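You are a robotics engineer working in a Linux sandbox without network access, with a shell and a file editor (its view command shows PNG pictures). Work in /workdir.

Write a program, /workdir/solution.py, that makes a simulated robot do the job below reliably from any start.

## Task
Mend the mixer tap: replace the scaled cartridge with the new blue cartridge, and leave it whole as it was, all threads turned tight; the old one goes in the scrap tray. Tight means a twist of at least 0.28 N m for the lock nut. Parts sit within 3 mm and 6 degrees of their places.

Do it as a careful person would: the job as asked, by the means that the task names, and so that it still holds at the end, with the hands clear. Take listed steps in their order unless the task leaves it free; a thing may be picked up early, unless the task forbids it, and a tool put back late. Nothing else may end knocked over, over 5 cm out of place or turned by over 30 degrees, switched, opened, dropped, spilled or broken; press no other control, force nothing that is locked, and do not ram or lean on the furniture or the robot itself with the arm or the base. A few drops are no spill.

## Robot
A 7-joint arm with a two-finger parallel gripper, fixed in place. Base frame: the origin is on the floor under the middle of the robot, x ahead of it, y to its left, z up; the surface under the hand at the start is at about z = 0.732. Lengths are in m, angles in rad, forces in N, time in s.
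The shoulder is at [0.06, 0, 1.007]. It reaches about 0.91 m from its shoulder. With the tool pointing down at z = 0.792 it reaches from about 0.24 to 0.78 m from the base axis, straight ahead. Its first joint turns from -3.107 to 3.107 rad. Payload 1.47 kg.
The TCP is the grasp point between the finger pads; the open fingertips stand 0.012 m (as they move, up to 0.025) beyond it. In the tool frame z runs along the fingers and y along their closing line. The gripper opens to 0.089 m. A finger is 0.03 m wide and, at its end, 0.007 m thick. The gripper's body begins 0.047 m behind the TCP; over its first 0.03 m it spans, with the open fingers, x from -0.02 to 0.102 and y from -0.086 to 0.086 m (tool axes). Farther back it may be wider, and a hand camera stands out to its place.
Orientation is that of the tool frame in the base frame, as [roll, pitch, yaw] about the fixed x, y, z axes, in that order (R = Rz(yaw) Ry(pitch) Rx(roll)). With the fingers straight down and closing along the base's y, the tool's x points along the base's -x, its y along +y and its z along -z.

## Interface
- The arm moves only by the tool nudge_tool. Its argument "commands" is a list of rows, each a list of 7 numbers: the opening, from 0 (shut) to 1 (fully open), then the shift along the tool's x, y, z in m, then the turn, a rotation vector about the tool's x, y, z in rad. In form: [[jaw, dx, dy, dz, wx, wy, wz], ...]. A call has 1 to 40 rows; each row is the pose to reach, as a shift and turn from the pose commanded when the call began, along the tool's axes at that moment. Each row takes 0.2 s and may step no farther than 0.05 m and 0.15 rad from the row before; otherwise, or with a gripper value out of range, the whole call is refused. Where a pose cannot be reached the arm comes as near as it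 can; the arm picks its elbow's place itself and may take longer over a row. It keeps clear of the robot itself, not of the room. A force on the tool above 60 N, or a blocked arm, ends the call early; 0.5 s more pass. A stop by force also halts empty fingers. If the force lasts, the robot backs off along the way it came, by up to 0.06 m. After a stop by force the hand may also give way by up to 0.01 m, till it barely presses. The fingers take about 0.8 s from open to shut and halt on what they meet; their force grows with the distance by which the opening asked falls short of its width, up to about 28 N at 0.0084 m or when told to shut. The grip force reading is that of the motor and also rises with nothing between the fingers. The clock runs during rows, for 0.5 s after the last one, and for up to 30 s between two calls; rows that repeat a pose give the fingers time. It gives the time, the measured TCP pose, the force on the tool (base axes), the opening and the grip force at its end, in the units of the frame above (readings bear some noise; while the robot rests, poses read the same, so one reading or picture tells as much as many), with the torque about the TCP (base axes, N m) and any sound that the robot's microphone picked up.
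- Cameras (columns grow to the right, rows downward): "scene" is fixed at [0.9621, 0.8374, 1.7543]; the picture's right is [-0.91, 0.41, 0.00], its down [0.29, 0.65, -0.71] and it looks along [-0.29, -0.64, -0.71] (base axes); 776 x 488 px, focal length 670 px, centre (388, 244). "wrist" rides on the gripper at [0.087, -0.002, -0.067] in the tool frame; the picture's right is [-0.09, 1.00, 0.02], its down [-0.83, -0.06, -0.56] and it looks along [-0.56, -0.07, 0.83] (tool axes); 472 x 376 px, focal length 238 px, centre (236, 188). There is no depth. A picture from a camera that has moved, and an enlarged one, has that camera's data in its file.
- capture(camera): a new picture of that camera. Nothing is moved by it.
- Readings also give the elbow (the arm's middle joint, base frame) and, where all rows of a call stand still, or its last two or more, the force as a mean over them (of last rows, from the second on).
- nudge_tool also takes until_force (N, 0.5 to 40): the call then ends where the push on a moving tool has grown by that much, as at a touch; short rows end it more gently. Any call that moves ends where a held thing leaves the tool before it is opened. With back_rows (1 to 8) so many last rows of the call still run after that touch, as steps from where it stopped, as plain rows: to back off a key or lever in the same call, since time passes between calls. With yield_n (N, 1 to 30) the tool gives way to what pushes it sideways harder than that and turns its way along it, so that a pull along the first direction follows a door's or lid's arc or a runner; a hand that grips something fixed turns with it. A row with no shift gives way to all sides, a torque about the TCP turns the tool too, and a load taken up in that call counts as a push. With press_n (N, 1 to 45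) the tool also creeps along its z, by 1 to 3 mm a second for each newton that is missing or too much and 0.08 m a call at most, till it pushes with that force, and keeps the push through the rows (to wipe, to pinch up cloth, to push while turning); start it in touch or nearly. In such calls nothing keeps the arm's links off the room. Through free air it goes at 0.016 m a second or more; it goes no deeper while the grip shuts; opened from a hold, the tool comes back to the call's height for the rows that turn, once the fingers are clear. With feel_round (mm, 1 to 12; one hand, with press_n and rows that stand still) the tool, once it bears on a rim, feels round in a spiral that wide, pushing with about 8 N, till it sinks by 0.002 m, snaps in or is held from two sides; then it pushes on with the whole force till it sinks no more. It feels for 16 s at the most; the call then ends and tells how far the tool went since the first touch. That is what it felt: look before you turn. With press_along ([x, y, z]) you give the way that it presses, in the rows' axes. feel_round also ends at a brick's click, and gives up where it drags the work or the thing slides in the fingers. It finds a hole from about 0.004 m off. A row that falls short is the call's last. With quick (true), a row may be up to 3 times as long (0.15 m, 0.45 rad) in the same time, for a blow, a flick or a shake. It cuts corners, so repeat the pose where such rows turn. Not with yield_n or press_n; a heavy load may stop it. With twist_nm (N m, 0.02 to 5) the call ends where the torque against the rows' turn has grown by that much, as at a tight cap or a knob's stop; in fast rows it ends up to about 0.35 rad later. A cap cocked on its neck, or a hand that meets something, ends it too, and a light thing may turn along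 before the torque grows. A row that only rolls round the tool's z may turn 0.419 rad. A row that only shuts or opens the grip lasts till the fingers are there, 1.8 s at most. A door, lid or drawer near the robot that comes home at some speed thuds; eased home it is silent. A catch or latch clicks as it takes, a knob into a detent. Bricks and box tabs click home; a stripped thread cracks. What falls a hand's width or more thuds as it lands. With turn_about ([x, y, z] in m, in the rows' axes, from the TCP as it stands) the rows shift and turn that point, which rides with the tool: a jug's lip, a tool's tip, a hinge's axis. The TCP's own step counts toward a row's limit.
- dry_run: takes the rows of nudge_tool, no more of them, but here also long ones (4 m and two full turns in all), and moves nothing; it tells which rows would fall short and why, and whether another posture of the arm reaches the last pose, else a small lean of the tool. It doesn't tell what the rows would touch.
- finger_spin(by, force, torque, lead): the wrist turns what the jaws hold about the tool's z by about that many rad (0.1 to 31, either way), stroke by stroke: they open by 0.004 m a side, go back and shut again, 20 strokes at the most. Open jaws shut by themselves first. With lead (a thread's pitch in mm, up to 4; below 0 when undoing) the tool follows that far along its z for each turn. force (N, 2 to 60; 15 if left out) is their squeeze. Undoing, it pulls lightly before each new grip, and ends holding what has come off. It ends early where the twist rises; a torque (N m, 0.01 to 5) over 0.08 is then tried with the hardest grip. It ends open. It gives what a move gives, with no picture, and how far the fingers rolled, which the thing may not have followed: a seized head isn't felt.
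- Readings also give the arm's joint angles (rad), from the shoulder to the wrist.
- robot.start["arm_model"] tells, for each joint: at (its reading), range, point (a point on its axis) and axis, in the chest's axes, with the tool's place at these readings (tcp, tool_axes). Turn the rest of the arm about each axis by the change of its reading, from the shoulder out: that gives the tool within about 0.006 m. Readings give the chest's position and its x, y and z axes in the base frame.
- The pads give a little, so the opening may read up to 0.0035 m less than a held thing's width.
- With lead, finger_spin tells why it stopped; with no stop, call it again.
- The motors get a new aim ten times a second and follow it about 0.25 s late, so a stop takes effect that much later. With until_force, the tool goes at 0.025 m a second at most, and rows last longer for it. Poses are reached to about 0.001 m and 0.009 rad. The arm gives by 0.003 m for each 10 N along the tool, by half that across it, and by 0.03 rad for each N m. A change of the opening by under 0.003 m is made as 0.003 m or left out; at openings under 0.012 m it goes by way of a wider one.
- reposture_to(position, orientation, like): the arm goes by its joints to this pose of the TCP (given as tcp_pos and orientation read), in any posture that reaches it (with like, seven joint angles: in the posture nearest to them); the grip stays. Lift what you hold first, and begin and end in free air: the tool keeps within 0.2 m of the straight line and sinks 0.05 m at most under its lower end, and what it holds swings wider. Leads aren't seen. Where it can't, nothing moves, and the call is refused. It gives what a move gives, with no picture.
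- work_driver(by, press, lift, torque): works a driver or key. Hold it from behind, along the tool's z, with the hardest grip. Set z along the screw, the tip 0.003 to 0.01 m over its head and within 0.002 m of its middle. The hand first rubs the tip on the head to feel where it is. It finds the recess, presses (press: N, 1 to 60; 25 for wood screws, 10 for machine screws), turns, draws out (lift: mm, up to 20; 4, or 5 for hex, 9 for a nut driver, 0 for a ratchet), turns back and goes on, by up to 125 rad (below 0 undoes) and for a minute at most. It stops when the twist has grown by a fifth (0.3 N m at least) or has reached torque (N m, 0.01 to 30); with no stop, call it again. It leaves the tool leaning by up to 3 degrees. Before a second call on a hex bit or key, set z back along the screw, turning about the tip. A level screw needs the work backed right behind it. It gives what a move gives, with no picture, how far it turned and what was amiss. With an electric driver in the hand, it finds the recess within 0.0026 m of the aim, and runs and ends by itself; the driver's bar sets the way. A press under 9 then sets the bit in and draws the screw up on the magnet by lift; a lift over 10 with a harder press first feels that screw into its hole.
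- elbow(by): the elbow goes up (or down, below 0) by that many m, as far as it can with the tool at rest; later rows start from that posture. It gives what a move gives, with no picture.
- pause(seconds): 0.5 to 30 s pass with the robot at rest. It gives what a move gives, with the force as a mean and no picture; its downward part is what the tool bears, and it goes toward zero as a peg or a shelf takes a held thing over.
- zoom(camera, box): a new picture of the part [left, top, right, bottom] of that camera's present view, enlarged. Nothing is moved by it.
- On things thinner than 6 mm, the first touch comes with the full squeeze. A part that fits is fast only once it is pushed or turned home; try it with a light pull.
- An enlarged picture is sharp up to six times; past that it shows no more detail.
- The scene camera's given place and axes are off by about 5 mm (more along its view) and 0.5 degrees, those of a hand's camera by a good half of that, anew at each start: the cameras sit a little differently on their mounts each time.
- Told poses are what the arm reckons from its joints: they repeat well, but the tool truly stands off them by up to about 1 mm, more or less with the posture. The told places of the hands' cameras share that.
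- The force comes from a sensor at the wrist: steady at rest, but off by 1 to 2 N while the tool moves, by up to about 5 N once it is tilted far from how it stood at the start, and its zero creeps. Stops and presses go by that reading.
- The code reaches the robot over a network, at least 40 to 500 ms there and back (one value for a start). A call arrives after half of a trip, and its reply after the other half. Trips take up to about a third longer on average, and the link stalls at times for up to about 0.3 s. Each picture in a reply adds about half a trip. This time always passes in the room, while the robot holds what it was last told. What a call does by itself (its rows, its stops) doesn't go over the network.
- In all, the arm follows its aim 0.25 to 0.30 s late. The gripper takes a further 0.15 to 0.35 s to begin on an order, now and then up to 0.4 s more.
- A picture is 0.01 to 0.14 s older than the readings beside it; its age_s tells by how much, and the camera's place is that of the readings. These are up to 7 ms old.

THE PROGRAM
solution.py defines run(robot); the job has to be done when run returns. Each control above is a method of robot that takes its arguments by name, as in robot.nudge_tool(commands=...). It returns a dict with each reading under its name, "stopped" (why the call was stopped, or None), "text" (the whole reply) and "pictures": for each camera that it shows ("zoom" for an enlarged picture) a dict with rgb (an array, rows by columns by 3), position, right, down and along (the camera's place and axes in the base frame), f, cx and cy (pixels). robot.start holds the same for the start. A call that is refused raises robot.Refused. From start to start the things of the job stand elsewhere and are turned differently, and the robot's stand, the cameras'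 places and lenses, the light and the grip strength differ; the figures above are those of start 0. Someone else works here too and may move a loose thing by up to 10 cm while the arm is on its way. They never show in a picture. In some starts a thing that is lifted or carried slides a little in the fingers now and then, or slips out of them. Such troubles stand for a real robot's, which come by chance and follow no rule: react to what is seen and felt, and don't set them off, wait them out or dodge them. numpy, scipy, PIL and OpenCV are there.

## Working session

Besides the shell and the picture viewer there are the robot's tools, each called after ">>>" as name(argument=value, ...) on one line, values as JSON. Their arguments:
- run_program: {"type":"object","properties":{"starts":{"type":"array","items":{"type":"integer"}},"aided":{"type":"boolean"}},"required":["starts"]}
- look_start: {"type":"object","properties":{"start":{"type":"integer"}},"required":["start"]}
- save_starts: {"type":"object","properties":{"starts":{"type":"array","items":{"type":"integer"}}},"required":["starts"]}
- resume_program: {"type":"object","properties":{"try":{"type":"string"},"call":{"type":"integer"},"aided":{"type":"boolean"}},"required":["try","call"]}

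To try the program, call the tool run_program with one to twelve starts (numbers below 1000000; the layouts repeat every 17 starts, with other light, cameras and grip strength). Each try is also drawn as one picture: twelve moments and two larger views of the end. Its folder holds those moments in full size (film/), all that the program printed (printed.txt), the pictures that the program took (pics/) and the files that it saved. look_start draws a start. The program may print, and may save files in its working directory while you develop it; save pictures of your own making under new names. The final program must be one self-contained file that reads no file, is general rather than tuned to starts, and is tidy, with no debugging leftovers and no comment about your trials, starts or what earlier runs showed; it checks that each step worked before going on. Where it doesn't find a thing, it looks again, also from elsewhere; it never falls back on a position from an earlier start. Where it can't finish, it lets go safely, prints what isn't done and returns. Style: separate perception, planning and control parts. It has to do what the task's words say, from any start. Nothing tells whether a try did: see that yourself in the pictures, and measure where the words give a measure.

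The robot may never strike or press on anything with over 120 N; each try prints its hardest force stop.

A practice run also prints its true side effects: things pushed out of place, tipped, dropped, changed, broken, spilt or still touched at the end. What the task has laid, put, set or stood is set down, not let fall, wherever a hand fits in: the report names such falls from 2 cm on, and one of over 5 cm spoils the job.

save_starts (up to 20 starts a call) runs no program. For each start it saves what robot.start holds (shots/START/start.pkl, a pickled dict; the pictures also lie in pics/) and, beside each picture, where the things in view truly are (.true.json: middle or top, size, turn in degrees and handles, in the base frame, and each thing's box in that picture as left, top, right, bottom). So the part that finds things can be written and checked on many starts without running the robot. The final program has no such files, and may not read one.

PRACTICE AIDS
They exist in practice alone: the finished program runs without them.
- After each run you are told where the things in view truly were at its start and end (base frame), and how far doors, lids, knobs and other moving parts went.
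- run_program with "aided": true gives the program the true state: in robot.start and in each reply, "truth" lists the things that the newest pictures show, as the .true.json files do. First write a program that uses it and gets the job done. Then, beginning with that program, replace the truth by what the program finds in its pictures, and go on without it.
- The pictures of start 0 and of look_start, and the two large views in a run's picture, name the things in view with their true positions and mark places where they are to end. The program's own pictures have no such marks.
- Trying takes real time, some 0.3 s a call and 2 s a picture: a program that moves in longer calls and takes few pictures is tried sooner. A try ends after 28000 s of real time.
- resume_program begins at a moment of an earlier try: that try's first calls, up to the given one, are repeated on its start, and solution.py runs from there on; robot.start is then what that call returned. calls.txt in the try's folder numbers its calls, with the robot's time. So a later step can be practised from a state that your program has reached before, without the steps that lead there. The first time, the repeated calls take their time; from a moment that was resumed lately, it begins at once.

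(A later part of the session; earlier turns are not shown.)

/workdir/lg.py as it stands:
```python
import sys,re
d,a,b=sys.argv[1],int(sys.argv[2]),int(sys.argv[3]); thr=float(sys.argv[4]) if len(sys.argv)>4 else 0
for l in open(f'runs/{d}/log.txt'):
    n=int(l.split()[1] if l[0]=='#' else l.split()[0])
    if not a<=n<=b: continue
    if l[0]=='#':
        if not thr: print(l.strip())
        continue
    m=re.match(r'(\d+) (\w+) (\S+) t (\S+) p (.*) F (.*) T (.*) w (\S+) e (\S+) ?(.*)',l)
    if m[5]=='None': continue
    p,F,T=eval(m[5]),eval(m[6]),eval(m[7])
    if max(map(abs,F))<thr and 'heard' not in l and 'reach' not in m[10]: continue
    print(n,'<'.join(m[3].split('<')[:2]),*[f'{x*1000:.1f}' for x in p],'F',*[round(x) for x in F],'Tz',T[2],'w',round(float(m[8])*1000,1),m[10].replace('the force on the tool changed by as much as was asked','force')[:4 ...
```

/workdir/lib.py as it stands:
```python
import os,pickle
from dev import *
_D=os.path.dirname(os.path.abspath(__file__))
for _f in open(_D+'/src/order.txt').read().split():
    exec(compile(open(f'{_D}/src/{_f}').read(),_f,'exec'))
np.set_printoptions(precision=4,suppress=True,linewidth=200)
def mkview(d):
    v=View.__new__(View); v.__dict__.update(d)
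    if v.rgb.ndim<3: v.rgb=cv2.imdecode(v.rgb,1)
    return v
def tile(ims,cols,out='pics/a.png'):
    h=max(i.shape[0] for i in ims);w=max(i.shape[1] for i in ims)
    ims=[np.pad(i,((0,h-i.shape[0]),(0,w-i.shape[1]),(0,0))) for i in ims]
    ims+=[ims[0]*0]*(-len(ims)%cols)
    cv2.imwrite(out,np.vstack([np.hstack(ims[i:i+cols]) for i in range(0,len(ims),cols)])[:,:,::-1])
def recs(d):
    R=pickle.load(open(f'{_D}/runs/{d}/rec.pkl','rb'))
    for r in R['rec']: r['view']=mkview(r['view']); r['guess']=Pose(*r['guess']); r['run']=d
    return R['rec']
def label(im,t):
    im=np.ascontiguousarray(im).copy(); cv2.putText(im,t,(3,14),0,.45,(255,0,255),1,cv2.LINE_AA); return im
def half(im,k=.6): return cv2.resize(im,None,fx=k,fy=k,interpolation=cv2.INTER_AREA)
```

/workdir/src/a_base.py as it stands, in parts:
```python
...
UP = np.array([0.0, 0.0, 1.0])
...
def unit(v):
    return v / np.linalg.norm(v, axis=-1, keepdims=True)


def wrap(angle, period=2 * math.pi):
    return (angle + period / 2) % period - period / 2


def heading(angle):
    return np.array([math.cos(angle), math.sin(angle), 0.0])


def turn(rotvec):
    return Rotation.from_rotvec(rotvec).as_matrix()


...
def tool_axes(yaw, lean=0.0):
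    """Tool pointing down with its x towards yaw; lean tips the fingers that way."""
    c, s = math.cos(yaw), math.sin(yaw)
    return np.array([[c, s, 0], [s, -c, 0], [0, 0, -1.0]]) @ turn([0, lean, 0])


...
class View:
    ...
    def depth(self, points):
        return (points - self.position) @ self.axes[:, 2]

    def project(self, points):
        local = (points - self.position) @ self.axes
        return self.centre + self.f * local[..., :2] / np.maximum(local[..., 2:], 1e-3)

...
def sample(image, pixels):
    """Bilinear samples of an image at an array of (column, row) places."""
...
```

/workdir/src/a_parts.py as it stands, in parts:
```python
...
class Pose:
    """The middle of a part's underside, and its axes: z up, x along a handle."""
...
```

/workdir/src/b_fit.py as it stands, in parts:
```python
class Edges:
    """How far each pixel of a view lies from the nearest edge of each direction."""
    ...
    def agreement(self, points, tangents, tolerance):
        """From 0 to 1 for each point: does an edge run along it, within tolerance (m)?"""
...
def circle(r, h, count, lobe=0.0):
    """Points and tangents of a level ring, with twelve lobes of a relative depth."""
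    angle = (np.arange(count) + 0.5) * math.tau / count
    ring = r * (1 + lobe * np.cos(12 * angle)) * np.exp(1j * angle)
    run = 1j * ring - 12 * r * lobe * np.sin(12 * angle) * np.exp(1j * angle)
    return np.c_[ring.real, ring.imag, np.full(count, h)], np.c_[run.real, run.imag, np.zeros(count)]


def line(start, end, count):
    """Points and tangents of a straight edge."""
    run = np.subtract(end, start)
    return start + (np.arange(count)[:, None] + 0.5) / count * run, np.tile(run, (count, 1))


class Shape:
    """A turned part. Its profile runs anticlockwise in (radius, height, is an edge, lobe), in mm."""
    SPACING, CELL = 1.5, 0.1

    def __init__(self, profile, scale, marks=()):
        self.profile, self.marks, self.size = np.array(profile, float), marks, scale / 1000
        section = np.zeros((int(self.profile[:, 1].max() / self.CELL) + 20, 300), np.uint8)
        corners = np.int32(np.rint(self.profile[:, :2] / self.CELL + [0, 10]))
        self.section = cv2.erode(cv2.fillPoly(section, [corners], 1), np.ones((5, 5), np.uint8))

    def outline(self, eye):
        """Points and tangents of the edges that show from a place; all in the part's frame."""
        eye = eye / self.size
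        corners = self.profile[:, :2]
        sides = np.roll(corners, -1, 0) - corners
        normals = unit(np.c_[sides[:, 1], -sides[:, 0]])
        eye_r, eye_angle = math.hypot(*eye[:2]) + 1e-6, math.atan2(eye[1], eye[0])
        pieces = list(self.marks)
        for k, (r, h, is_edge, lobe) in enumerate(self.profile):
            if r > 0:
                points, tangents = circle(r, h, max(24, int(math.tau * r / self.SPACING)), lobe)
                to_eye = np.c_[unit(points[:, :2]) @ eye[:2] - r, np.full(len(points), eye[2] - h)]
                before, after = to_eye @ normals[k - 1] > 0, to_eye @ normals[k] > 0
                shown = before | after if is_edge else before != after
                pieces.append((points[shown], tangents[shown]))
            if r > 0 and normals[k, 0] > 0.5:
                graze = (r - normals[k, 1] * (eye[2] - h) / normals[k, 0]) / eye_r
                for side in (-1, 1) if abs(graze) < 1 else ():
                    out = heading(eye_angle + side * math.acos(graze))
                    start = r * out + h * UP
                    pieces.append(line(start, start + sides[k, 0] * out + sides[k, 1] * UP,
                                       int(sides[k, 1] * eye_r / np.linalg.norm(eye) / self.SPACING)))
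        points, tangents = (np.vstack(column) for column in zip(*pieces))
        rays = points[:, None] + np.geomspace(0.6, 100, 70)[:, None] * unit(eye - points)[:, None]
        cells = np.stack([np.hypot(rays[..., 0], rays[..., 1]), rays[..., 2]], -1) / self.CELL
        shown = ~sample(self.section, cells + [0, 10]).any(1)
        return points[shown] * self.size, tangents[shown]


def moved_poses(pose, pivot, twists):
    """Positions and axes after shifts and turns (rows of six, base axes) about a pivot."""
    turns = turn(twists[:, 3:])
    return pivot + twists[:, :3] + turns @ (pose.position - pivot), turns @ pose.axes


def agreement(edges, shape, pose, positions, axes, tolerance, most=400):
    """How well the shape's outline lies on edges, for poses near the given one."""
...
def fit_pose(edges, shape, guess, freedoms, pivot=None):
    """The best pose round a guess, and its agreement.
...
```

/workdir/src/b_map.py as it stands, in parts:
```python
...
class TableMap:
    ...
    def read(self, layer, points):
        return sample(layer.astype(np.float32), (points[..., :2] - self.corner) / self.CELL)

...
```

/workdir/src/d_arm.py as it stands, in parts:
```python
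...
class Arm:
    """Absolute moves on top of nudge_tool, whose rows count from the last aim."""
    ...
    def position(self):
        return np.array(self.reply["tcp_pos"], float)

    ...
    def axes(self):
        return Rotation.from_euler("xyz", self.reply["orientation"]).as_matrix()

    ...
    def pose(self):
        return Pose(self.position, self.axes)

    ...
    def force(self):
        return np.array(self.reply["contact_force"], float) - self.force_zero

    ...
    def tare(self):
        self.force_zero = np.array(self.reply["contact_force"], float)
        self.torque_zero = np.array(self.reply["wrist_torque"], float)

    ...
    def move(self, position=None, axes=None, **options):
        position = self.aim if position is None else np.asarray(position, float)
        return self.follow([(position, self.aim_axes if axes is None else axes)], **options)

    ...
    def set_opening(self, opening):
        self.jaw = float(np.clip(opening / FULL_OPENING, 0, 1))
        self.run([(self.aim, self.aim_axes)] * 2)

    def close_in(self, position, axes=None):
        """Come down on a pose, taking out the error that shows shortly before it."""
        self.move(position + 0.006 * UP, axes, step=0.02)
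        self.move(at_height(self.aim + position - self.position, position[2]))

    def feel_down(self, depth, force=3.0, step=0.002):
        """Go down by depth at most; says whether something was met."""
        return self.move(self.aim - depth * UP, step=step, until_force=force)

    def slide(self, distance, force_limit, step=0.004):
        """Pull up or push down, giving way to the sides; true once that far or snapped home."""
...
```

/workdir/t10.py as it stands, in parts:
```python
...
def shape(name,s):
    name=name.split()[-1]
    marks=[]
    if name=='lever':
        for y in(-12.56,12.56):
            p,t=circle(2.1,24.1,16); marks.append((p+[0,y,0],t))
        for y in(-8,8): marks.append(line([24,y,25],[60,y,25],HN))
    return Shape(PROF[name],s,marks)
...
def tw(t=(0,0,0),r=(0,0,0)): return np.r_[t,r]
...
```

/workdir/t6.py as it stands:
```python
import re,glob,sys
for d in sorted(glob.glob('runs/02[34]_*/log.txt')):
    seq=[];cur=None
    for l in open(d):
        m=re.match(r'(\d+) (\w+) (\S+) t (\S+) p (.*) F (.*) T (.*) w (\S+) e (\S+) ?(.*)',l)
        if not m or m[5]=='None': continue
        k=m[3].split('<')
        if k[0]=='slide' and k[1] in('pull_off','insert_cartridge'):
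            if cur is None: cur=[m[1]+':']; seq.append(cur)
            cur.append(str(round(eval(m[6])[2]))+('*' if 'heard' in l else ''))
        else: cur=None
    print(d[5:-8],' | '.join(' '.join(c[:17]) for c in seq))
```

View /workdir/pics/a.png

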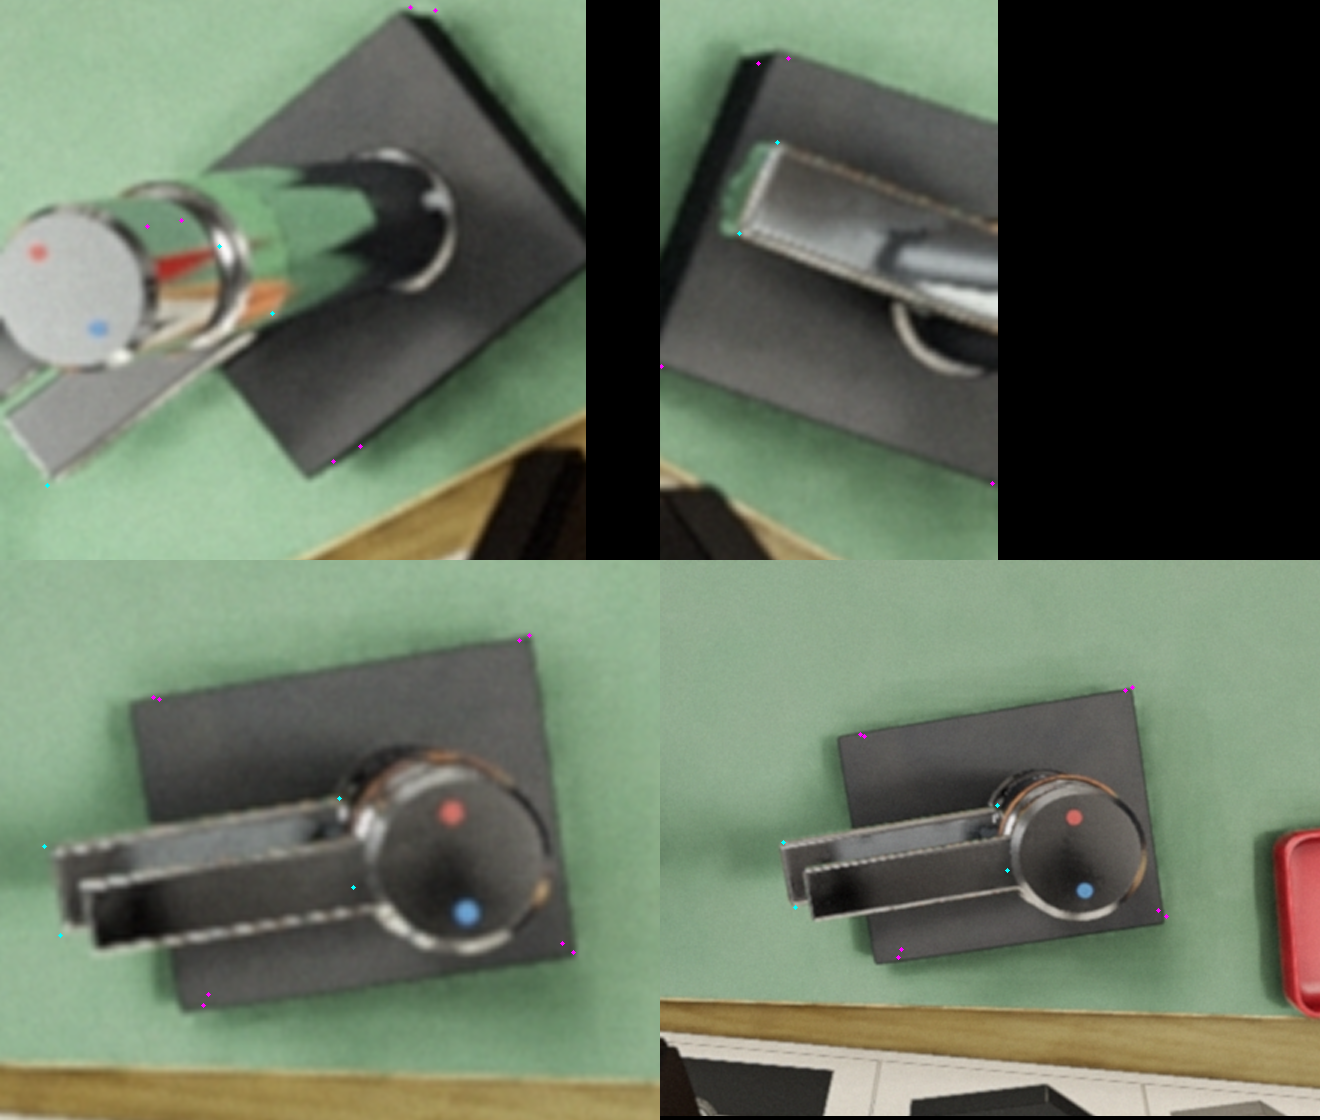

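```bash
cd /workdir && for s in 203 210; do n=$(grep "lever contact" runs/024_start$s/log.txt | cut -d' ' -f2); echo == $s; python3 lg.py 024_start$s $((n-1)) $((n+50)); done; python3 t6.py 2>&1 | cut -c1-260 | grep -v -E "207|208|211" | head -40
```

```text
== 203
426 close_in<carry 467.1 497.5 914.5 F 0 0 0 Tz 0.01 w 40.6 
427 feel_down<push_on 467.7 497.6 894.8 F 1 0 1 Tz 0.01 w 40.6 stopped in row 12: force; the commanded 
# 427 lever contact 0.0007
428 slide<push_on 467.8 497.6 894.6 F 1 -1 4 Tz 0.0 w 40.6 
429 slide<push_on 467.9 497.7 894.4 F 0 -2 8 Tz 0.01 w 40.6 
430 slide<push_on 467.8 497.6 894.3 F 1 -1 10 Tz 0.01 w 40.6 
431 slide<push_on 468.1 497.5 894.2 F 0 0 13 Tz 0.01 w 40.6 
432 slide<push_on 468.2 497.6 894.0 F -1 -2 17 Tz 0.0 w 40.6 
433 slide<push_on 468.2 497.6 892.4 F 0 0 19 Tz -0.01 w 40.6 
434 relax<push_on 468.3 497.8 892.8 F 1 0 2 Tz 0.0 w 40.6 
435 relax<push_on 468.4 497.8 893.3 F 0 0 0 Tz 0.0 w 40.6 
436 set_opening<release 468.4 497.8 893.3 F 0 0 1 Tz 0.0 w 58.9 
437 push_on 468.8 496.8 927.9 F 0 0 0 Tz 0.0 w 58.9 
438 set_opening<touch 468.8 496.9 926.6 F 0 0 0 Tz 0.0 w 0.0 
439 close_in<touch 468.6 496.7 929.1 F 0 0 1 Tz 0.0 w 0.0 
440 close_in<touch 469.4 495.8 923.5 F 0 0 0 Tz 0.01 w 0.0 
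441 feel_down<touch 469.0 496.1 913.0 F 0 0 1 Tz 0.01 w 0.0 stopped in row 8: force; the commanded p
442 touch<press_home 468.5 495.8 925.0 F 0 0 0 Tz 0.0 w 0.0 
443 press_home<push_on 469.0 495.9 912.7 F 0 -1 3 Tz 0.01 w 0.0 
444 slide<press_home 469.0 496.0 912.6 F -1 -3 6 Tz 0.0 w 0.0 
445 slide<press_home 468.9 496.0 912.5 F -1 -2 10 Tz 0.01 w 0.0 
446 slide<press_home 468.8 495.8 912.4 F 0 -1 15 Tz 0.01 w 0.0 
447 slide<press_home 468.7 495.8 912.3 F 0 -1 18 Tz 0.0 w 0.0 
448 slide<press_home 468.6 495.6 912.2 F 0 -1 22 Tz 0.01 w 0.0 
449 slide<press_home 468.6 495.6 912.2 F -1 -2 27 Tz 0.01 w 0.0 
450 slide<press_home 468.2 495.5 912.1 F 0 -1 32 Tz 0.01 w 0.0 
451 press_home<push_on 469.1 497.0 918.1 F 0 0 1 Tz 0.0 w 0.0 
452 set_opening<touch 468.9 496.9 918.0 F 0 0 0 Tz 0.0 w 0.0 
453 close_in<touch 468.9 496.6 921.2 F 0 0 1 Tz 0.0 w 0.0 
454 close_in<touch 468.7 495.8 916.0 F 0 0 1 Tz 0.01 w 0.0 
455 feel_down<touch 468.9 496.2 913.0 F 0 0 2 Tz 0.01 w 0.0 stopped in row 5: force; the commanded p
456 touch<press_home 468.3 495.6 924.7 F 0 0 0 Tz 0.01 w 0.0 
# 456 lever top 0.0015
457 travel<track_tap 468.6 495.7 932.5 F 0 0 0 Tz 0.0 w 0.0 
458 sweep<travel 500.7 458.2 933.1 F 0 0 1 Tz 0.0 w 0.0 
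459 track_tap 501.3 458.2 932.6 F 0 0 0 Tz 0.0 w 0.0 
460 set_opening<track_tap 501.2 458.2 932.6 F 0 0 0 Tz 0.0 w 88.9 
# 461 tap [0.0005 0.0003 0.    ] 0.6093
== 210
410 close_in<carry 367.1 542.4 925.1 F 0 0 -1 Tz -0.01 w 42.4 
411 feel_down<push_on 366.7 542.0 906.5 F 0 0 1 Tz 0.0 w 42.4 stopped in row 12: force; the commanded 
# 411 lever contact 0.0019
412 slide<push_on 366.6 542.0 906.3 F -1 -2 4 Tz 0.01 w 42.4 
413 slide<push_on 366.6 542.1 906.2 F -2 -2 7 Tz 0.0 w 42.4 
414 slide<push_on 366.5 542.0 906.1 F -1 -2 11 Tz 0.0 w 42.4 
415 slide<push_on 366.5 541.9 906.1 F 0 0 14 Tz 0.0 w 42.4 
416 slide<push_on 366.5 541.9 906.0 F -1 -2 18 Tz 0.0 w 42.4 
417 slide<push_on 366.5 541.8 905.9 F -1 -1 21 Tz 0.0 w 42.4 
418 relax<push_on 366.6 541.9 906.4 F -1 0 1 Tz 0.0 w 42.4 
419 relax<push_on 366.2 541.8 906.5 F -1 0 -1 Tz 0.0 w 42.4 
420 set_opening<release 366.3 541.9 906.7 F 0 0 0 Tz 0.0 w 60.8 
421 push_on 365.4 542.2 938.4 F 0 0 0 Tz 0.0 w 60.8 
422 set_opening<touch 365.7 542.0 939.0 F -1 0 0 Tz -0.01 w 0.0 
423 close_in<touch 366.3 542.3 941.4 F 0 0 0 Tz -0.01 w 0.0 
424 close_in<touch 366.5 541.5 936.3 F 0 0 0 Tz 0.0 w 0.0 
425 feel_down<touch 366.5 541.7 924.7 F -1 -1 1 Tz 0.01 w 0.0 stopped in row 9: force; the commanded p
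426 touch<press_home 365.8 541.5 936.0 F 0 0 0 Tz -0.01 w 0.0 
427 press_home<push_on 366.5 541.2 924.9 F -1 0 0 Tz 0.0 w 0.0 
428 slide<press_home 366.4 541.9 924.4 F -2 -3 6 Tz 0.0 w 0.0 
429 slide<press_home 366.2 541.7 924.3 F 0 0 10 Tz 0.0 w 0.0 
430 slide<press_home 366.2 541.6 924.2 F -1 -1 14 Tz 0.0 w 0.0 
431 slide<press_home 366.1 541.6 924.1 F -1 -2 19 Tz 0.0 w 0.0 
432 slide<press_home 366.0 541.4 924.0 F -1 -1 23 Tz 0.0 w 0.0 
433 slide<press_home 366.0 541.5 924.0 F -2 -4 28 Tz 0.0 w 0.0 
434 slide<press_home 365.5 541.0 923.6 F -1 -2 32 Tz 0.0 w 0.0 
435 press_home<push_on 365.8 542.5 929.5 F -1 0 0 Tz -0.01 w 0.0 
436 set_opening<touch 366.1 542.4 929.9 F 0 0 0 Tz 0.0 w 0.0 
437 close_in<touch 366.1 542.5 933.2 F 0 0 0 Tz -0.01 w 0.0 
438 close_in<touch 366.1 541.1 927.8 F -1 0 0 Tz 0.0 w 0.0 
439 feel_down<touch 366.1 541.5 924.7 F -1 0 1 Tz 0.0 w 0.0 stopped in row 5: force; the commanded p
440 touch<press_home 365.8 541.1 935.9 F 0 0 0 Tz -0.01 w 0.0 
# 440 lever top 0.0011
441 travel<track_tap 365.3 541.9 944.7 F 0 0 0 Tz 0.0 w 0.0 
442 sweep<travel 403.4 508.7 944.7 F 0 0 0 Tz 0.0 w 0.0 
443 track_tap 403.4 508.9 944.8 F 0 0 0 Tz 0.0 w 0.0 
444 set_opening<track_tap 404.1 509.2 945.3 F 0 0 0 Tz 0.0 w 88.9 
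# 445 tap [0.0001 0.0008 0.    ] 0.0649
023_start0 41: -6 -1* 0 -1 -1 -1 | 76: -8 0* 0 0 | 169: -5 -7 -7 -7 -7 -7 -7 -7 -6 -6 0 -1 -1 | 222: 4 8 13 16 14 18 20 19 20 19 19 19 19 19
023_start9 39: 0* -1 -1 0 -1 0 | 71: -5 0* 0 0 0 | 172: -7 -12 -12 -12 -12 -11 -12 -12 -8 0 -1 -1 | 224: 6 10 13 13 16 19 20 19 19 19 19 19 19
024_start200 40: -8 -1* 0 -1 -1 | 68: 0* 0 -1 0
024_start201 40: 0* -1 -1 -1 -1 | 71: -7 0* -1 -1 | 166: -7 -9 -9 -9 -8 -9 -9 -9 -7 -7 -1 -1 -1 | 220: 3 9 15 20 25 24 28 32 32 32 31 32 32 33 33 32
024_start202 39: -8 -2* -1 -1 -1 | 69: -7 -1* 0 0 0 | 173: -7 -14 -14 -14 -14 -14 -14 -14 3 -1 0 0 | 226: 7 9 10 14 14 15 15 14 15 15 15
024_start203 39: -7 0* 0 0 0 | 67: -5 0* 0 -1 | 190: -6 -10 -10 -10 -9 -10 -10 -7 0 1 | 241: 6 6 9 10 10 10 10 10 9 10
024_start205 39: -8 -2* -1 -1 -1 | 69: -1* 0 0 0
024_start209 41: -6 -1* -1 -1 -1 -1 | 71: -1* 0 0 -1 -1 | 176: -3 -3 -3 -2 -2 -3 -2 -3 -2 -2 -1 -1 | 226: 0 1 1 0 0 0 1
024_start210 40: -7 -1* -1 -1 -1 | 68: -6 0* 0 0 0 | 164: -3 -3 -3 -3 -2 -4 -4 -3 -2 0 0 | 215: 4 3 3 4 3 3 4
024_start212 40: -1* -1 -1 -1 -1 | 71: -1* 0 0 0 | 170: -4 -3 -3 -3 -4 -4 -3 -4 -2 0 0 0 | 222: 4 4 6 6 6 6 6 6 6 6
```

```bash
cd /workdir && cat > t17.py <<'E'
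from t10 import *
for d in ('023_start0','023_start9','024_start201','024_start203','024_start209','024_start210','024_start212'):
    R=recs(d); s=R[0]['scale']; o=[]
    for r in (R[1],R[-1]):
        g=Pose(r['guess'].position+.144*s*UP,r['guess'].axes)
        p,sc=fit_pose([Edges(r['view'])],shape('lever',s),g,[tw((.002,0,0)),tw((0,.002,0)),tw(UP*.002),tw(r=UP*.1)])
        o+=[np.round((p.position-g.position)*1000,1),round(math.degrees(wrap(p.yaw-g.yaw)),1),round(sc,2)]
    print(d,*o,r['truth']['tap lever']['yaw'],r['truth']['mixer tap']['yaw'],r['truth']['tap lever']['tilt'],[l[:-1] for l in open(f'runs/{d}/log.txt') if ' top' in l and l[0]=='#' or 'stem' in l])
E
python3 t17.py; grep -h snap runs/02[34]*/log.txt | cut -c1-150
cat > src/x_t.py <<'E'
def run(robot):
    arm=Arm(robot); arm.aim_axes=tool_axes(arm.yaw)
    def show(t):
        print(t,np.round(arm.position*1000,1),np.round(arm.force),np.round(arm.torque,2),arm.reply['stopped'] or '',*[l for l in arm.reply['text'].split('\n') if 'heard' in l])
    for f in (25,32,36,40,44,48,52):
        r=arm.slide(-.006,f); show(f)
        if r: break
E
cd src; cat a_base.py a_parts.py d_arm.py x_t.py > ../solution.py
```

```text
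023_start0 [ 0.   0.2 -0.3] 1.9 0.65 [ 0.6  0.  -0.3] -2.0 0.66 -165.0 -165.0 0 ['# 266 stem -0.0006', '# 334 nut top 0.0005', '# 389 dome top -0.0002', '# 448 lever top -0.0002']
023_start9 [0.1 0.3 0. ] -2.5 0.67 [0.9 1.4 0.1] 1.8 0.67 -147.0 -148.0 0 ['# 266 stem -0.0', '# 331 nut top 0.0007', '# 385 dome top 0.0003', '# 442 lever top 0.0']
024_start201 [ 0.2  0.  -0.7] -2.5 0.67 [-0.2  0.1 -0.2] -0.9 0.65 -122.0 -122.0 0 ['# 266 stem 0.0017', '# 346 nut top 0.0007', '# 399 dome top 0.0005', '# 441 lever top (snapped) -0.0001']
024_start203 [ 0.3 -0.  -0. ] 1.8 0.71 [0.1 0.1 1.3] 3.4 0.72 -133.0 -139.0 0 ['# 280 stem -0.0004', '# 360 nut top 0.0005', '# 403 dome top (snapped) 0.0003', '# 456 lever top 0.0015']
024_start209 [-0.2  0.1 -0.3] -1.4 0.64 [ 0.4 -0.2 -0.3] -1.2 0.63 -168.0 -166.0 0 ['# 260 stem -0.0005', '# 328 nut top 0.0006', '# 382 dome top 0.0', '# 423 lever top (snapped) 0.0']
024_start210 [ 0.1 -0.1 -0.3] -1.2 0.7 [ 0.4 -0.   0.8] 1.1 0.7 -131.0 -131.0 0 ['# 250 stem -0.0006', '# 326 nut top 0.0007', '# 387 dome top -0.0', '# 440 lever top 0.0011']
024_start212 [ 0.1 -0.2 -0.6] 1.9 0.67 [-0.2  0.  -0.1] 1.4 0.68 -134.0 -134.0 0 ['# 261 stem -0.0005', '# 330 nut top 0.0006', '# 368 dome top (snapped) -0.0001', '# 405 lever top (snapped) 0.0']
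365 nudge slide<push_on t 634.0 p [0.6466, 0.0909, 0.8867] F [-2.1, 0.2, 13.1] T [-0.06, 0.07, -0.02] w 0.0518 e 1.2401 heard: snap
423 nudge slide<push_on t 731.0 p [0.6469, 0.0913, 0.9129] F [-2.3, -0.3, 20.0] T [-0.09, 0.13, -0.01] w 0.0461 e 1.2439 heard: snap
376 nudge slide<press_home<push_on t 532.8 p [0.4242, 0.4998, 0.8998] F [-2.3, -4.5, 21.6] T [-0.35, 0.33, 0.02] w 0.0216 e 1.2211 heard: snap
415 nudge slide<push_on t 585.4 p [0.424, 0.5003, 0.9029] F [0.0, -1.3, 13.1] T [-0.06, 0.11, -0.02] w 0.0428 e 1.2221 heard: snap
393 nudge slide<press_home<push_on t 550.6 p [0.43, 0.4591, 0.9052] F [0.3, 0.0, 5.4] T [-0.07, 0.04, 0.01] w 0.0219 e 1.235 heard: snap | stopped in 
433 nudge slide<push_on t 593.6 p [0.4309, 0.4611, 0.9087] F [-0.4, 0.7, 12.4] T [-0.16, 0.05, -0.01] w 0.0464 e 1.231 heard: snap
# 441 lever top (snapped) -0.0001
392 nudge slide<push_on t 549.8 p [0.4689, 0.4963, 0.8703] F [-0.4, -0.6, 14.4] T [-0.06, 0.08, 0.01] w 0.0464 e 1.1961 heard: snap
# 403 dome top (snapped) 0.0003
376 nudge slide<press_home<push_on t 596.5 p [0.622, 0.3475, 0.9087] F [-3.4, -2.0, 27.4] T [-0.23, 0.25, 0.0] w 0.0223 e 1.189 heard: snap
414 nudge slide<push_on t 650.8 p [0.6239, 0.3471, 0.9139] F [-0.4, 0.7, 7.5] T [-0.12, 0.27, -0.02] w 0.0446 e 1.184 heard: snap
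# 423 lever top (snapped) 0.0
381 nudge slide<press_home<push_on t 525.9 p [0.3645, 0.5399, 0.8978] F [-3.6, -4.9, 31.6] T [-0.27, -0.05, 0.02] w 0.0312 e 1.2249 heard: snap
360 nudge slide<push_on t 505.4 p [0.5213, 0.3563, 0.8853] F [-2.7, -0.6, 11.3] T [-0.18, -0.04, -0.01] w 0.0493 e 1.248 heard: snap
# 368 dome top (snapped) -0.0001
397 nudge slide<push_on t 555.5 p [0.5205, 0.3573, 0.9107] F [-0.5, 0.3, 7.7] T [-0.11, 0.14, 0.0] w 0.0432 e 1.2511 heard: snap
# 405 lever top (snapped) 0.0
```

>>> resume_program(try="024_start210", call=427, aided=true)

```text
start 210: the program ran to its end; ended at 584 s after 2 calls; force stops 0; side effects: none; picture: runs/027_start210/film.png
truly, at the start (base frame, m): blue cartridge middle [0.235, 0.718, 0.783], turned 178.0 degrees; cover dome middle [0.366, 0.542, 0.865], turned -131.0 degrees; tap lever middle [0.341, 0.564, 0.889], turned -131.0 degrees; scrap tray top [0.515, 0.435, 0.747], turned -110.0 degrees; mixer tap leaflet middle [0.29, 0.307, 0.866], turned 146.0 degrees
truly, at the end (base frame, m): cover dome middle [0.366, 0.542, 0.865], turned -123.0 degrees; tap lever middle [0.341, 0.564, 0.89], turned -130.0 degrees; scaled cartridge middle [0.515, 0.436, 0.787], turned 134.0 degrees; scrap tray top [0.515, 0.435, 0.747], turned -110.0 degrees; mixer tap middle [0.343, 0.562, 0.799], turned -131.0 degrees; green work board middle [0.38, 0.581, 0.739], turned 146.0 degrees; scrap tray middle [0.515, 0.435, 0.754], turned -110.0 degrees; mixer tap leaflet middle [0.29, 0.307, 0.866], turned 146.0 degrees
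25 [365.5 541.3 916. ] [-1. -0.  0.] [ 0.   -0.12  0.  ]
```

```bash
cd /workdir/src && sed -i 's/arm=Arm(robot);/arm=Arm(robot); arm.jaw=0;/' x_t.py && cat a_base.py a_parts.py d_arm.py x_t.py > ../solution.py
```

```text
(no output)
```

>>> resume_program(try="024_start210", call=427, aided=true)

```text
start 210: the program ran to its end; ended at 592 s after 8 calls; force stops 0; side effects: tap lever is still touched; picture: runs/028_start210/film.png
truly, at the start (base frame, m): blue cartridge middle [0.235, 0.718, 0.783], turned 178.0 degrees; cover dome middle [0.366, 0.542, 0.865], turned -131.0 degrees; tap lever middle [0.341, 0.564, 0.889], turned -131.0 degrees; scrap tray top [0.515, 0.435, 0.747], turned -110.0 degrees; mixer tap leaflet middle [0.29, 0.307, 0.866], turned 146.0 degrees
truly, at the end (base frame, m): cover dome middle [0.366, 0.543, 0.865], turned -123.0 degrees; tap lever middle [0.341, 0.564, 0.889], turned -131.0 degrees; scaled cartridge middle [0.515, 0.436, 0.787], turned 134.0 degrees; scrap tray top [0.515, 0.435, 0.747], turned -110.0 degrees; mixer tap middle [0.343, 0.563, 0.799], turned -131.0 degrees; green work board middle [0.38, 0.581, 0.739], turned 146.0 degrees; scrap tray middle [0.515, 0.435, 0.754], turned -110.0 degrees; mixer tap leaflet middle [0.29, 0.307, 0.866], turned 146.0 degrees
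25 [366.  540.9 924. ] [-1. -2. 28.] [-0.08 -0.1   0.  ] 
32 [365.6 540.8 923.8] [-1. -2. 32.] [-0.08 -0.04 -0.01] 
36 [365.6 541.  923.3] [-2. -3. 38.] [-0.28 -0.09 -0.01]  heard: snap
```

```bash
cd /workdir && python3 lg.py 024_start201 380 394; grep "^393" runs/024_start201/log.txt | cut -c130-; cat runs/02[34]*/log.txt | grep -v "^#" | sed 's/.* e [0-9.]* //' | sed 's/[-0-9.]\+/N/g' | sort | uniq -c | sort -rn | cut -c1-250; grep -H "out of reach" runs/02[34]*/log.txt | cut -c6-110 | head
```

```text
380 set_opening<release 431.8 460.0 884.7 F 0 0 0 Tz 0.0 w 69.9 
381 push_on 432.0 460.6 920.7 F 0 0 0 Tz 0.0 w 70.5 
382 set_opening<touch 432.0 460.8 920.2 F 0 0 0 Tz 0.0 w 22.4 
383 close_in<touch 431.7 460.7 922.6 F 0 0 0 Tz 0.0 w 22.4 
384 close_in<touch 430.9 459.7 917.0 F 0 0 0 Tz 0.0 w 22.4 
385 feel_down<touch 431.3 460.6 906.2 F 0 0 1 Tz 0.0 w 22.4 stopped in row 8: force; the commanded p
386 touch<press_home 430.9 460.2 917.6 F 0 0 0 Tz -0.01 w 22.4 
387 press_home<push_on 431.3 460.6 906.4 F 0 0 0 Tz 0.0 w 22.4 
388 slide<press_home 431.3 461.0 905.9 F -2 -2 7 Tz 0.0 w 22.4 
389 slide<press_home 431.2 460.6 905.9 F -1 -1 11 Tz 0.0 w 22.4 
390 slide<press_home 431.1 460.7 905.8 F -1 -2 17 Tz 0.0 w 22.7 
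391 slide<press_home 431.0 460.6 905.7 F -2 -3 23 Tz 0.0 w 22.7 
392 slide<press_home 430.1 459.3 903.5 F -2 -4 25 Tz 0.0 w 34.3 
393 slide<press_home 430.0 459.1 905.2 F 0 0 5 Tz 0.01 w 21.9 heard: snap | stopped in row 3: the held
394 press_home<push_on 431.3 459.6 906.8 F -1 0 0 Tz 0.0 w 21.6 
d: snap | stopped in row 3: the held thing left the tool; the commanded pose is now the measured one
   3543 
    594 mean force: [N, N, N]
    140 stops so far: N, the hardest at N N
    115 stopped in row N: the force on the tool changed by as much as was asked; the commanded pose now lies on the ro
     41 stops so far: N
     33 mean force: [N, N, N] | stops so far: N, the hardest at N N
     26 heard: pop
     20 stopped in row N: the force on the tool changed by as much as was asked; the commanded pose now lies on the r
     13 out of reach, approached as far as the arm can: row N
     13 mean force: [N, N, N] | stops so far: N
     11 heard: snap
      9 stops so far: N, the hardest at N N | stopped in row N: the force on the tool changed by as much as was asked; the commanded pose now lies on the ro
      7 stopped in row N: the torque grew by the amount asked; the commanded pose is now the measured one
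      4 stops so far: N, the hardest at N N | stopped in row N: the force on the tool passed its limit at N N (the readings are from after the stop); the c
      3 stops so far: N | stopped in row N: the force on the tool changed by as much as was asked; the commanded pose now lies on the ro
      3 stopped in row N: the held thing left the tool; the commanded pose is now the measured one
      2 stops so far: N | stopped in row N: the arm was blocked; the commanded pose is now the measured one
      1 stops so far: N, the hardest at N N | stopped in row N: the arm was blocked; the commanded pose is now the measured one
      1 stops so far: N, the hardest at N N | stopped in row N: the arm was blocked (hand on something outside); the commanded pose is now the measured one
      1 heard: thud, thud | stops so far: N
      1 heard: thud | stops so far: N
      1 heard: thud | stopped in row N: the held thing left the tool; the commanded pose is now the measured one
      1 heard: snap | stopped in row N: the held thing left the tool; the commanded pose is now the measured one
023_start0/log.txt:9 elbow raise_elbow<prepare t 19.2 p [0.6019, 0.1172, 1.0701] F [0.2, -0.1, 0.0] T [0.
023_start9/log.txt:8 elbow raise_elbow<prepare t 15.8 p [0.3683, 0.5149, 1.0704] F [0.2, -0.2, 0.8] T [-0
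024_start200/log.txt:8 elbow raise_elbow<prepare t 16.4 p [0.3841, 0.5288, 1.0692] F [0.3, -0.6, 0.0] T [
024_start201/log.txt:8 elbow raise_elbow<prepare t 15.5 p [0.3932, 0.4634, 1.0698] F [0.1, 0.2, -0.4] T [
024_start202/log.txt:8 elbow raise_elbow<prepare t 14.3 p [0.5514, 0.1165, 1.0699] F [-0.3, -0.1, -0.2] T
024_start203/log.txt:8 elbow raise_elbow<prepare t 15.5 p [0.4392, 0.4911, 1.0705] F [0.3, -0.3, 0.0] T [
024_start205/log.txt:8 elbow raise_elbow<prepare t 17.2 p [0.3298, 0.5578, 1.0705] F [0.3, -0.4, 0.2] T [
024_start207/log.txt:9 elbow raise_elbow<prepare t 16.5 p [0.5434, 0.2044, 1.0708] F [-0.3, 0.2, 0.1] T [
024_start208/log.txt:8 elbow raise_elbow<prepare t 16.1 p [0.4188, 0.4255, 1.07] F [-0.2, -0.1, 0.2] T [0
024_start209/log.txt:9 elbow raise_elbow<prepare t 18.4 p [0.5521, 0.3772, 1.0694] F [-0.1, 0.0, -0.5] T 
```

```bash
cd /workdir && python3 lg.py 024_start210 378 387; cat > src/x_t.py <<'E'
def run(robot):
    arm=Arm(robot); arm.aim_axes=tool_axes(arm.yaw); p=np.array([.3660,.5420,arm.aim[2]])
    for w in (.0168,.0185,.021):
        arm.set_opening(.03); arm.set_opening(w); arm.close_in(p); arm.tare(); arm.feel_down(.02); o=[]
        for f in (10,22,28,34,40,46,50):
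            r=arm.slide(-.004,f); o.append('%.1f F%d w%.1f'%(arm.position[2]*1000,arm.force[2],arm.opening*1000))
            if r or arm.reply['stopped']: break
        print(w,*o,arm.reply['stopped'],sep=' | '); arm.move(p,step=.008)
E
cd src; cat a_base.py a_parts.py d_arm.py x_t.py > ../solution.py
```

```text
378 slide<press_home 365.9 541.3 900.6 F -1 -1 20 Tz 0.0 w 20.8 
379 slide<press_home 365.8 541.0 900.5 F -1 -2 23 Tz 0.0 w 20.8 
380 slide<press_home 365.9 541.1 900.1 F -1 -2 27 Tz 0.0 w 20.8 
381 slide<press_home 364.5 539.9 897.8 F -4 -5 32 Tz 0.02 w 31.2 heard: snap
382 press_home<push_on 365.8 541.7 903.2 F -1 0 0 Tz 0.01 w 20.3 
383 set_opening<touch 365.8 541.8 903.3 F -1 0 0 Tz 0.0 w 20.3 
384 close_in<touch 366.8 542.1 909.5 F -1 0 0 Tz 0.0 w 20.3 
385 close_in<touch 365.7 542.1 904.0 F -1 0 0 Tz 0.01 w 20.3 
386 feel_down<touch 365.7 542.0 900.2 F -1 -1 0 Tz 0.0 w 20.3 stopped in row 5: force; the commanded p
387 touch<press_home 365.7 541.6 912.0 F -1 -1 0 Tz 0.0 w 20.3 
# 387 dome top -0.0
```

>>> resume_program(try="024_start210", call=387)

```text
start 210: the program ran to its end; ended at 599 s after 47 calls; force stops 0; side effects: none; picture: runs/029_start210/film.png
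truly, at the start (base frame, m): blue cartridge middle [0.235, 0.718, 0.783], turned 178.0 degrees; cover dome middle [0.366, 0.542, 0.865], turned -131.0 degrees; tap lever middle [0.341, 0.564, 0.889], turned -131.0 degrees; scrap tray top [0.515, 0.435, 0.747], turned -110.0 degrees; mixer tap leaflet middle [0.29, 0.307, 0.866], turned 146.0 degrees
truly, at the end (base frame, m): blue cartridge middle [0.366, 0.543, 0.853], turned 162.0 degrees; cover dome middle [0.366, 0.543, 0.865], turned -123.0 degrees; tap lever middle [0.146, 0.631, 0.756], turned -122.0 degrees; scaled cartridge middle [0.515, 0.436, 0.787], turned 134.0 degrees; scrap tray top [0.515, 0.435, 0.747], turned -110.0 degrees; mixer tap middle [0.343, 0.563, 0.799], turned -131.0 degrees; green work board middle [0.381, 0.581, 0.739], turned 146.0 degrees; scrap tray middle [0.515, 0.435, 0.754], turned -110.0 degrees; mixer tap leaflet middle [0.29, 0.307, 0.866], turned 146.0 degrees
0.0168 | 900.2 F10 w16.9 | 900.1 F25 w17.2 | 900.0 F30 w17.7 | 899.4 F37 w18.5 | 899.4 F42 w18.7 | 899.3 F47 w19.2 | 900.2 F2 w16.4 | stopped in row 3: the arm was blocked (hand on something outside); the commanded pose is now the measured one
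0.0185 | 900.8 F10 w19.2 | 899.7 F25 w20.3 | 900.7 F1 w15.1 | stopped in row 3: the held thing left the tool; the commanded pose is now the measured one
0.021 | 901.0 F15 w21.6 | 898.8 F24 w22.9 | 898.4 F28 w23.7 | 898.6 F36 w21.6 | 898.9 F41 w20.8 | 900.0 F4 w19.2 | stopped in row 3: the arm was blocked (hand on something outside); the commanded pose is now the measured one
```

```bash
cd /workdir && cat > src/a_parts.py <<'E'


@dataclass
class Pose:
    """A place and axes. For a part: the middle of its underside, z up, x along a handle."""
    position: np.ndarray
    axes: np.ndarray

    @staticmethod
    def upright(position, yaw=0.0):
        return Pose(np.array(position, float), turn(yaw * UP))

    @property
    def yaw(self):
        return math.atan2(self.axes[1, 0], self.axes[0, 0])

    @property
    def tilt(self):
        return math.acos(np.clip(self.axes[2, 2], -1, 1))

    def apply(self, points):
        return self.position + np.asarray(points) @ self.axes.T

    def __mul__(self, other):
        return Pose(self.apply(other.position), self.axes @ other.axes)

    def inverse(self):
        return Pose(-self.axes.T @ self.position, self.axes.T)

    def shifted(self, shift):
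        return Pose(self.position + shift, self.axes)


# ----------------------------------------------------------------------------
# The tap's make. Sizes are nominal; the scale of the tap at hand is measured.
# ----------------------------------------------------------------------------

DOT_RADIUS, DOT_GAP = 0.0018, 0.02512
HUB_TOP, RIM, SPOUT_TOP, PLATE_TOP = 0.168, 0.120, 0.089, 0.022
HANDLE_LENGTH = 0.094
PITCH = 0.0015
BOARD_THICKNESS = 0.010
TRAY_RADIUS, TRAY_HEIGHT, TRAY_FLOOR = 0.068, 0.021, 0.004

# Half sections, anticlockwise: radius (mm), height (mm), shows as an edge, has lobes.
BODY_PROFILE = [(25.8, 110, 0, 0), (25.8, 120, 1, 0), (20.2, 120, 1, 0), (20.2, 110, 0, 0)]
LEVER_PROFILE = [(0, 0, 0, 0), (23, 0.4, 1, 0), (23, 21, 1, 0), (20.4, 23.9, 1, 0), (0, 23.9, 0, 0)]
DOME_PROFILE = [(26, 0, 1, 0), (26, 16, 1, 0), (24, 20, 0, 0), (20, 22, 0, 0), (9.3, 22, 1, 0),
                (9.1, 16.5, 1, 0), (22, 16, 0, 0), (24, 0, 1, 0)]
NUT_PROFILE = [(17.5, 0, 0, 0), (18.3, 1.6, 1, 0), (20, 6.1, 0, 0), (20.2, 19, 1, 1),
               (19.2, 20, 0, 1), (12.8, 20, 1, 1), (12.9, 1.6, 1, 0), (14.4, 0, 0, 0)]
CARTRIDGE_PROFILE = [(0, 0, 0, 0), (17, 0, 0, 0), (18.3, 2.2, 1, 0), (18.3, 8.1, 1, 0),
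                     (18.3, 39.1, 1, 0), (12.7, 40.2, 1, 0), (12.65, 58.4, 1, 0),
                     (11.5, 59.5, 1, 0), (7.2, 59.4, 1, 0), (7.3, 68.7, 1, 0), (5.1, 69, 0, 0),
                     (5.1, 84.3, 0, 0), (4.2, 85.4, 1, 0), (0, 85.4, 0, 0)]


@dataclass(eq=False)
class Part:
    name: str
    profile: list
    radius: float       # of its widest round
    height: float
    grip_width: float
    grip_height: float  # of the fingertips over its foot
    seat: float         # height of its foot over the board when it is in place
    pose: Pose = None   # where it lies, when it is neither in the tap nor in the hand
    fallen: bool = False

    def middle(self, pose):
        return pose.apply(self.height / 2 * UP)


def make_parts(scale):
    table = [("lever", LEVER_PROFILE, 0.023, 0.024, 0.046, 0.004, 0.144),
             ("dome", DOME_PROFILE, 0.026, 0.022, 0.052, 0.003, 0.120),
             ("nut", NUT_PROFILE, 0.0208, 0.020, 0.041, 0.009, 0.114),
             ("old cartridge", CARTRIDGE_PROFILE, 0.018, 0.0855, 0.025, 0.048, 0.075),
             ("new cartridge", CARTRIDGE_PROFILE, 0.018, 0.0855, 0.025, 0.043, 0.075)]
    return [Part(name, profile, *(scale * size for size in sizes))
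            for name, profile, *sizes in table]
E
python3 - <<'E'
s=open('/workdir/src/b_fit.py').read()
a=s.index('class Shape'); b=s.index('def moved_poses')
s=s[:a]+'''class Shape:
    """One or more turned parts on a common axis, each given as (profile, height of its foot)."""
    SPACING, CELL, LOBE_DEPTH = 1.5, 0.1, 0.024

    def __init__(self, stack, scale):
        self.size = scale / 1000
        self.profiles = [np.add(profile, [0, foot / self.size, 0, 0]) for profile, foot in stack]
        section = np.zeros((1750, 300), np.uint8)
        for profile in self.profiles:
            cv2.fillPoly(section, [np.int32(np.rint(profile[:, :2] / self.CELL + [0, 10]))], 1)
        self.section = cv2.erode(section, np.ones((5, 5), np.uint8))

    def contours(self, profile, eye):
        """The creases and silhouettes of one profile that face a place, in mm."""
        sides = np.roll(profile[:, :2], -1, 0) - profile[:, :2]
        normals = unit(np.c_[sides[:, 1], -sides[:, 0]])
        eye_r, eye_angle = math.hypot(*eye[:2]) + 1e-6, math.atan2(eye[1], eye[0])
        for k, (r, h, is_edge, has_lobes) in enumerate(profile):
            if r == 0:
                continue
            count = max(24, int(math.tau * r / self.SPACING))
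            points, tangents = circle(r, h, count, has_lobes * self.LOBE_DEPTH)
            to_eye = np.c_[unit(points[:, :2]) @ eye[:2] - r, np.full(count, eye[2] - h)]
            before, after = to_eye @ normals[k - 1] > 0, to_eye @ normals[k] > 0
            shown = before | after if is_edge else before != after
            yield points[shown], tangents[shown]
            if normals[k, 0] < 0.5:
                continue
            graze = (r - normals[k, 1] * (eye[2] - h) / normals[k, 0]) / eye_r
            count = int(sides[k, 1] * eye_r / math.hypot(eye_r, eye[2] - h) / self.SPACING)
            for side in (-1, 1) if abs(graze) < 1 else ():
                out = heading(eye_angle + side * math.acos(graze))
                yield line(r * out + h * UP, sides[k, 0] * out + sides[k, 1] * UP, count)

    def outline(self, eye):
        """Points and tangents of the edges that show from a place, all in the shape's frame."""
        eye = eye / self.size
        pieces = [piece for profile in self.profiles for piece in self.contours(profile, eye)]
        points, tangents = (np.vstack(column) for column in zip(*pieces))
        rays = points[:, None] + np.geomspace(0.6, 100, 70)[:, None] * unit(eye - points)[:, None]
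        cells = np.stack([np.hypot(rays[..., 0], rays[..., 1]), rays[..., 2]], -1) / self.CELL
        shown = ~sample(self.section, cells + [0, 10]).any(1)
        return points[shown] * self.size, tangents[shown]


class Plate:
    """The long edges of the tap's base plate."""

    def __init__(self, scale):
        sides = [line(scale * np.array([-0.055, y, PLATE_TOP]), [0.11 * scale, 0, 0], 50)
                 for y in (-0.0625, 0.0625)]
        self.edges = [np.vstack(column) for column in zip(*sides)]

    def outline(self, _eye):
        return self.edges


'''+s[b:]
a=s.index('def line'); b=s.index('class Shape')
s=s[:a]+'''def line(start, run, count):
    """Points and tangents of a straight edge."""
    return start + (np.arange(count)[:, None] + 0.5) / max(count, 1) * run, np.tile(run, (count, 1))


'''+s[b:]
s+='''

def shifts(*vectors):
    return [np.r_[vector, 0, 0, 0] for vector in vectors]


def turns(*vectors):
    return [np.r_[0, 0, 0, vector] for vector in vectors]


LEVEL = np.eye(3)[:2]


def likely_places(edges, shape, guess, reach, count):
    """The poses that agree best with a picture among those shifted level from a guess."""
    steps = np.arange(-reach, reach, 0.0022)
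    offsets = np.stack(np.meshgrid(steps, steps, 0.0), -1).reshape(-1, 3)
    scores = agreement([edges], shape, guess, guess.position + offsets, guess.axes[None], 0.0013, 90)
    highest = ndimage.maximum_filter(scores.reshape(len(steps), -1), 9).ravel()
    peaks = np.argsort(-scores * (scores >= highest))[:count]
    return [(guess.shifted(offsets[k]), scores[k]) for k in peaks]
'''
s=s.replace('''    turns = turn(twists[:, 3:])
    return pivot + twists[:, :3] + turns @ (pose.position - pivot), turns @ pose.axes''','''    swings = turn(twists[:, 3:])
    return pivot + twists[:, :3] + swings @ (pose.position - pivot), swings @ pose.axes''')
open('/workdir/src/b_fit.py','w').write(s)
E
echo "a_base.py a_parts.py b_dots.py b_map.py b_fit.py c_plan.py d_arm.py e_job.py" > src/order.txt
cat >> lib.py <<'E'
def draw(v,sh,pose,k=1,im=None,col=(255,0,255)):
    p,t=sh.outline(pose.inverse().apply(v.position))
    if im is None: im=cv2.resize(v.rgb,None,fx=k,fy=k,interpolation=cv2.INTER_AREA if k<1 else cv2.INTER_CUBIC)
    for q in (v.project(pose.apply(p))+.5)*k-.5: cv2.circle(im,tuple(np.int32(np.round(np.clip(q,-999,9999)*16))),8,col,-1,cv2.LINE_AA,4)
    return im
E
cat > t18.py <<'E'
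from lib import *
import sys,time
RUNS=[d[5:] for d in sorted(glob.glob('runs/02[34]*')) if not d.endswith(('207','208','211','200','205'))]
for d in RUNS[int(sys.argv[1])::2]:
    R=recs(d); s=R[0]['scale']; parts={p.name:p for p in make_parts(s)}
    for name in('nut','dome','lever','old cartridge'):
        q=[r for r in R if r['kind']=='ground' and r['name']==name and r['view'].f/r['view'].depth(r['guess'].position)<2000]
        if not q: continue
        r=q[0]; sh=Shape([(parts[name].profile,0)],s); out=[]
        for v in (r['view'],[x for x in R if x['kind']=='tap'][5]['view']):
            E=Edges(v); t0=time.time(); c=likely_places(E,sh,r['guess'].shifted([.02,.03,0]),.13,4); o=[]
            for p,sc in c:
                p2,s2=fit_pose([E],sh,p,shifts(*LEVEL*.0015)+(turns(UP*.2) if name=='nut' else []))
                o.append('%s%d>%d'%('*' if np.linalg.norm(p2.position-r['guess'].position)<.004 else '',sc*100,s2*100))
            out.append(' '.join(o))
        print(d[9:],name[:3],' | '.join(out),round(time.time()-t0,1))
E
export OMP_NUM_THREADS=1; python3 t18.py 0 > o1.txt & python3 t18.py 1 > o2.txt; wait; cat o1.txt o2.txt | sort -k2
```

```text
9 dom *49>35 37>23 22>11 21>13 | *58>56 29>24 24>17 24>20 0.4
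201 dom *55>45 22>12 14>9 13>6 | 14>9 11>8 5>4 5>4 0.4
0 dom *58>43 21>14 18>11 18>15 | 0>0 0>0 0>0 0>0 0.3
209 dom *59>48 30>19 27>19 22>18 | *54>51 24>23 22>17 21>19 0.3
212 dom *61>55 18>14 17>14 17>13 | 6>5 6>4 3>3 1>0 0.3
203 dom *66>48 22>15 21>14 20>16 | 0>0 0>0 0>0 0>0 0.3
210 dom *71>62 21>16 21>13 20>13 | 11>9 11>10 8>3 1>0 0.3
210 lev *46>37 25>16 24>15 23>13 | 23>15 19>17 16>13 16>14 0.2
203 lev *48>40 25>19 21>12 19>16 | 52>47 48>41 *43>38 20>15 0.3
201 lev *49>46 29>19 20>10 17>12 | *46>43 18>19 17>14 17>13 0.3
0 lev *51>42 26>18 25>22 22>16 | 42>34 34>26 *34>26 26>22 0.3
209 lev *51>44 27>17 26>12 21>14 | 0>0 0>0 0>0 0>0 0.2
9 lev *56>40 29>17 24>17 23>14 | *51>41 43>42 34>29 27>19 0.3
212 lev *56>46 25>17 23>16 19>10 | *45>43 45>40 34>28 30>21 0.3
9 nut *46>46 23>22 21>17 20>14 | 0>0 0>0 0>0 0>0 0.3
201 nut *48>54 23>20 22>16 21>17 | *43>37 27>25 24>25 23>18 0.4
0 nut *50>52 29>24 26>31 23>21 | *36>34 28>26 27>25 26>15 0.4
209 nut *53>68 28>22 19>15 16>15 | 0>0 0>0 0>0 0>0 0.3
202 nut *58>64 46>28 32>26 19>12 | *56>64 39>28 26>22 24>22 0.3
203 nut *61>63 33>26 23>18 22>14 | *46>61 42>35 26>22 25>16 0.3
212 nut *64>64 17>14 16>8 16>12 | *41>28 23>14 22>16 21>12 0.3
210 nut *66>59 21>18 19>19 19>15 | *55>47 36>32 34>28 25>23 0.4
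201 old *58>52 24>13 20>11 19>11 | *46>38 34>22 29>17 29>16 0.4
9 old *59>57 30>14 28>17 24>11 | *44>39 40>25 23>17 22>18 0.4
0 old *64>56 18>13 18>8 18>10 | *37>32 36>26 30>17 24>16 0.4
212 old *67>57 22>12 21>10 17>7 | *47>45 26>20 25>20 21>18 0.4
209 old *69>60 30>12 24>13 21>11 | *39>40 37>27 27>18 25>14 0.5
```

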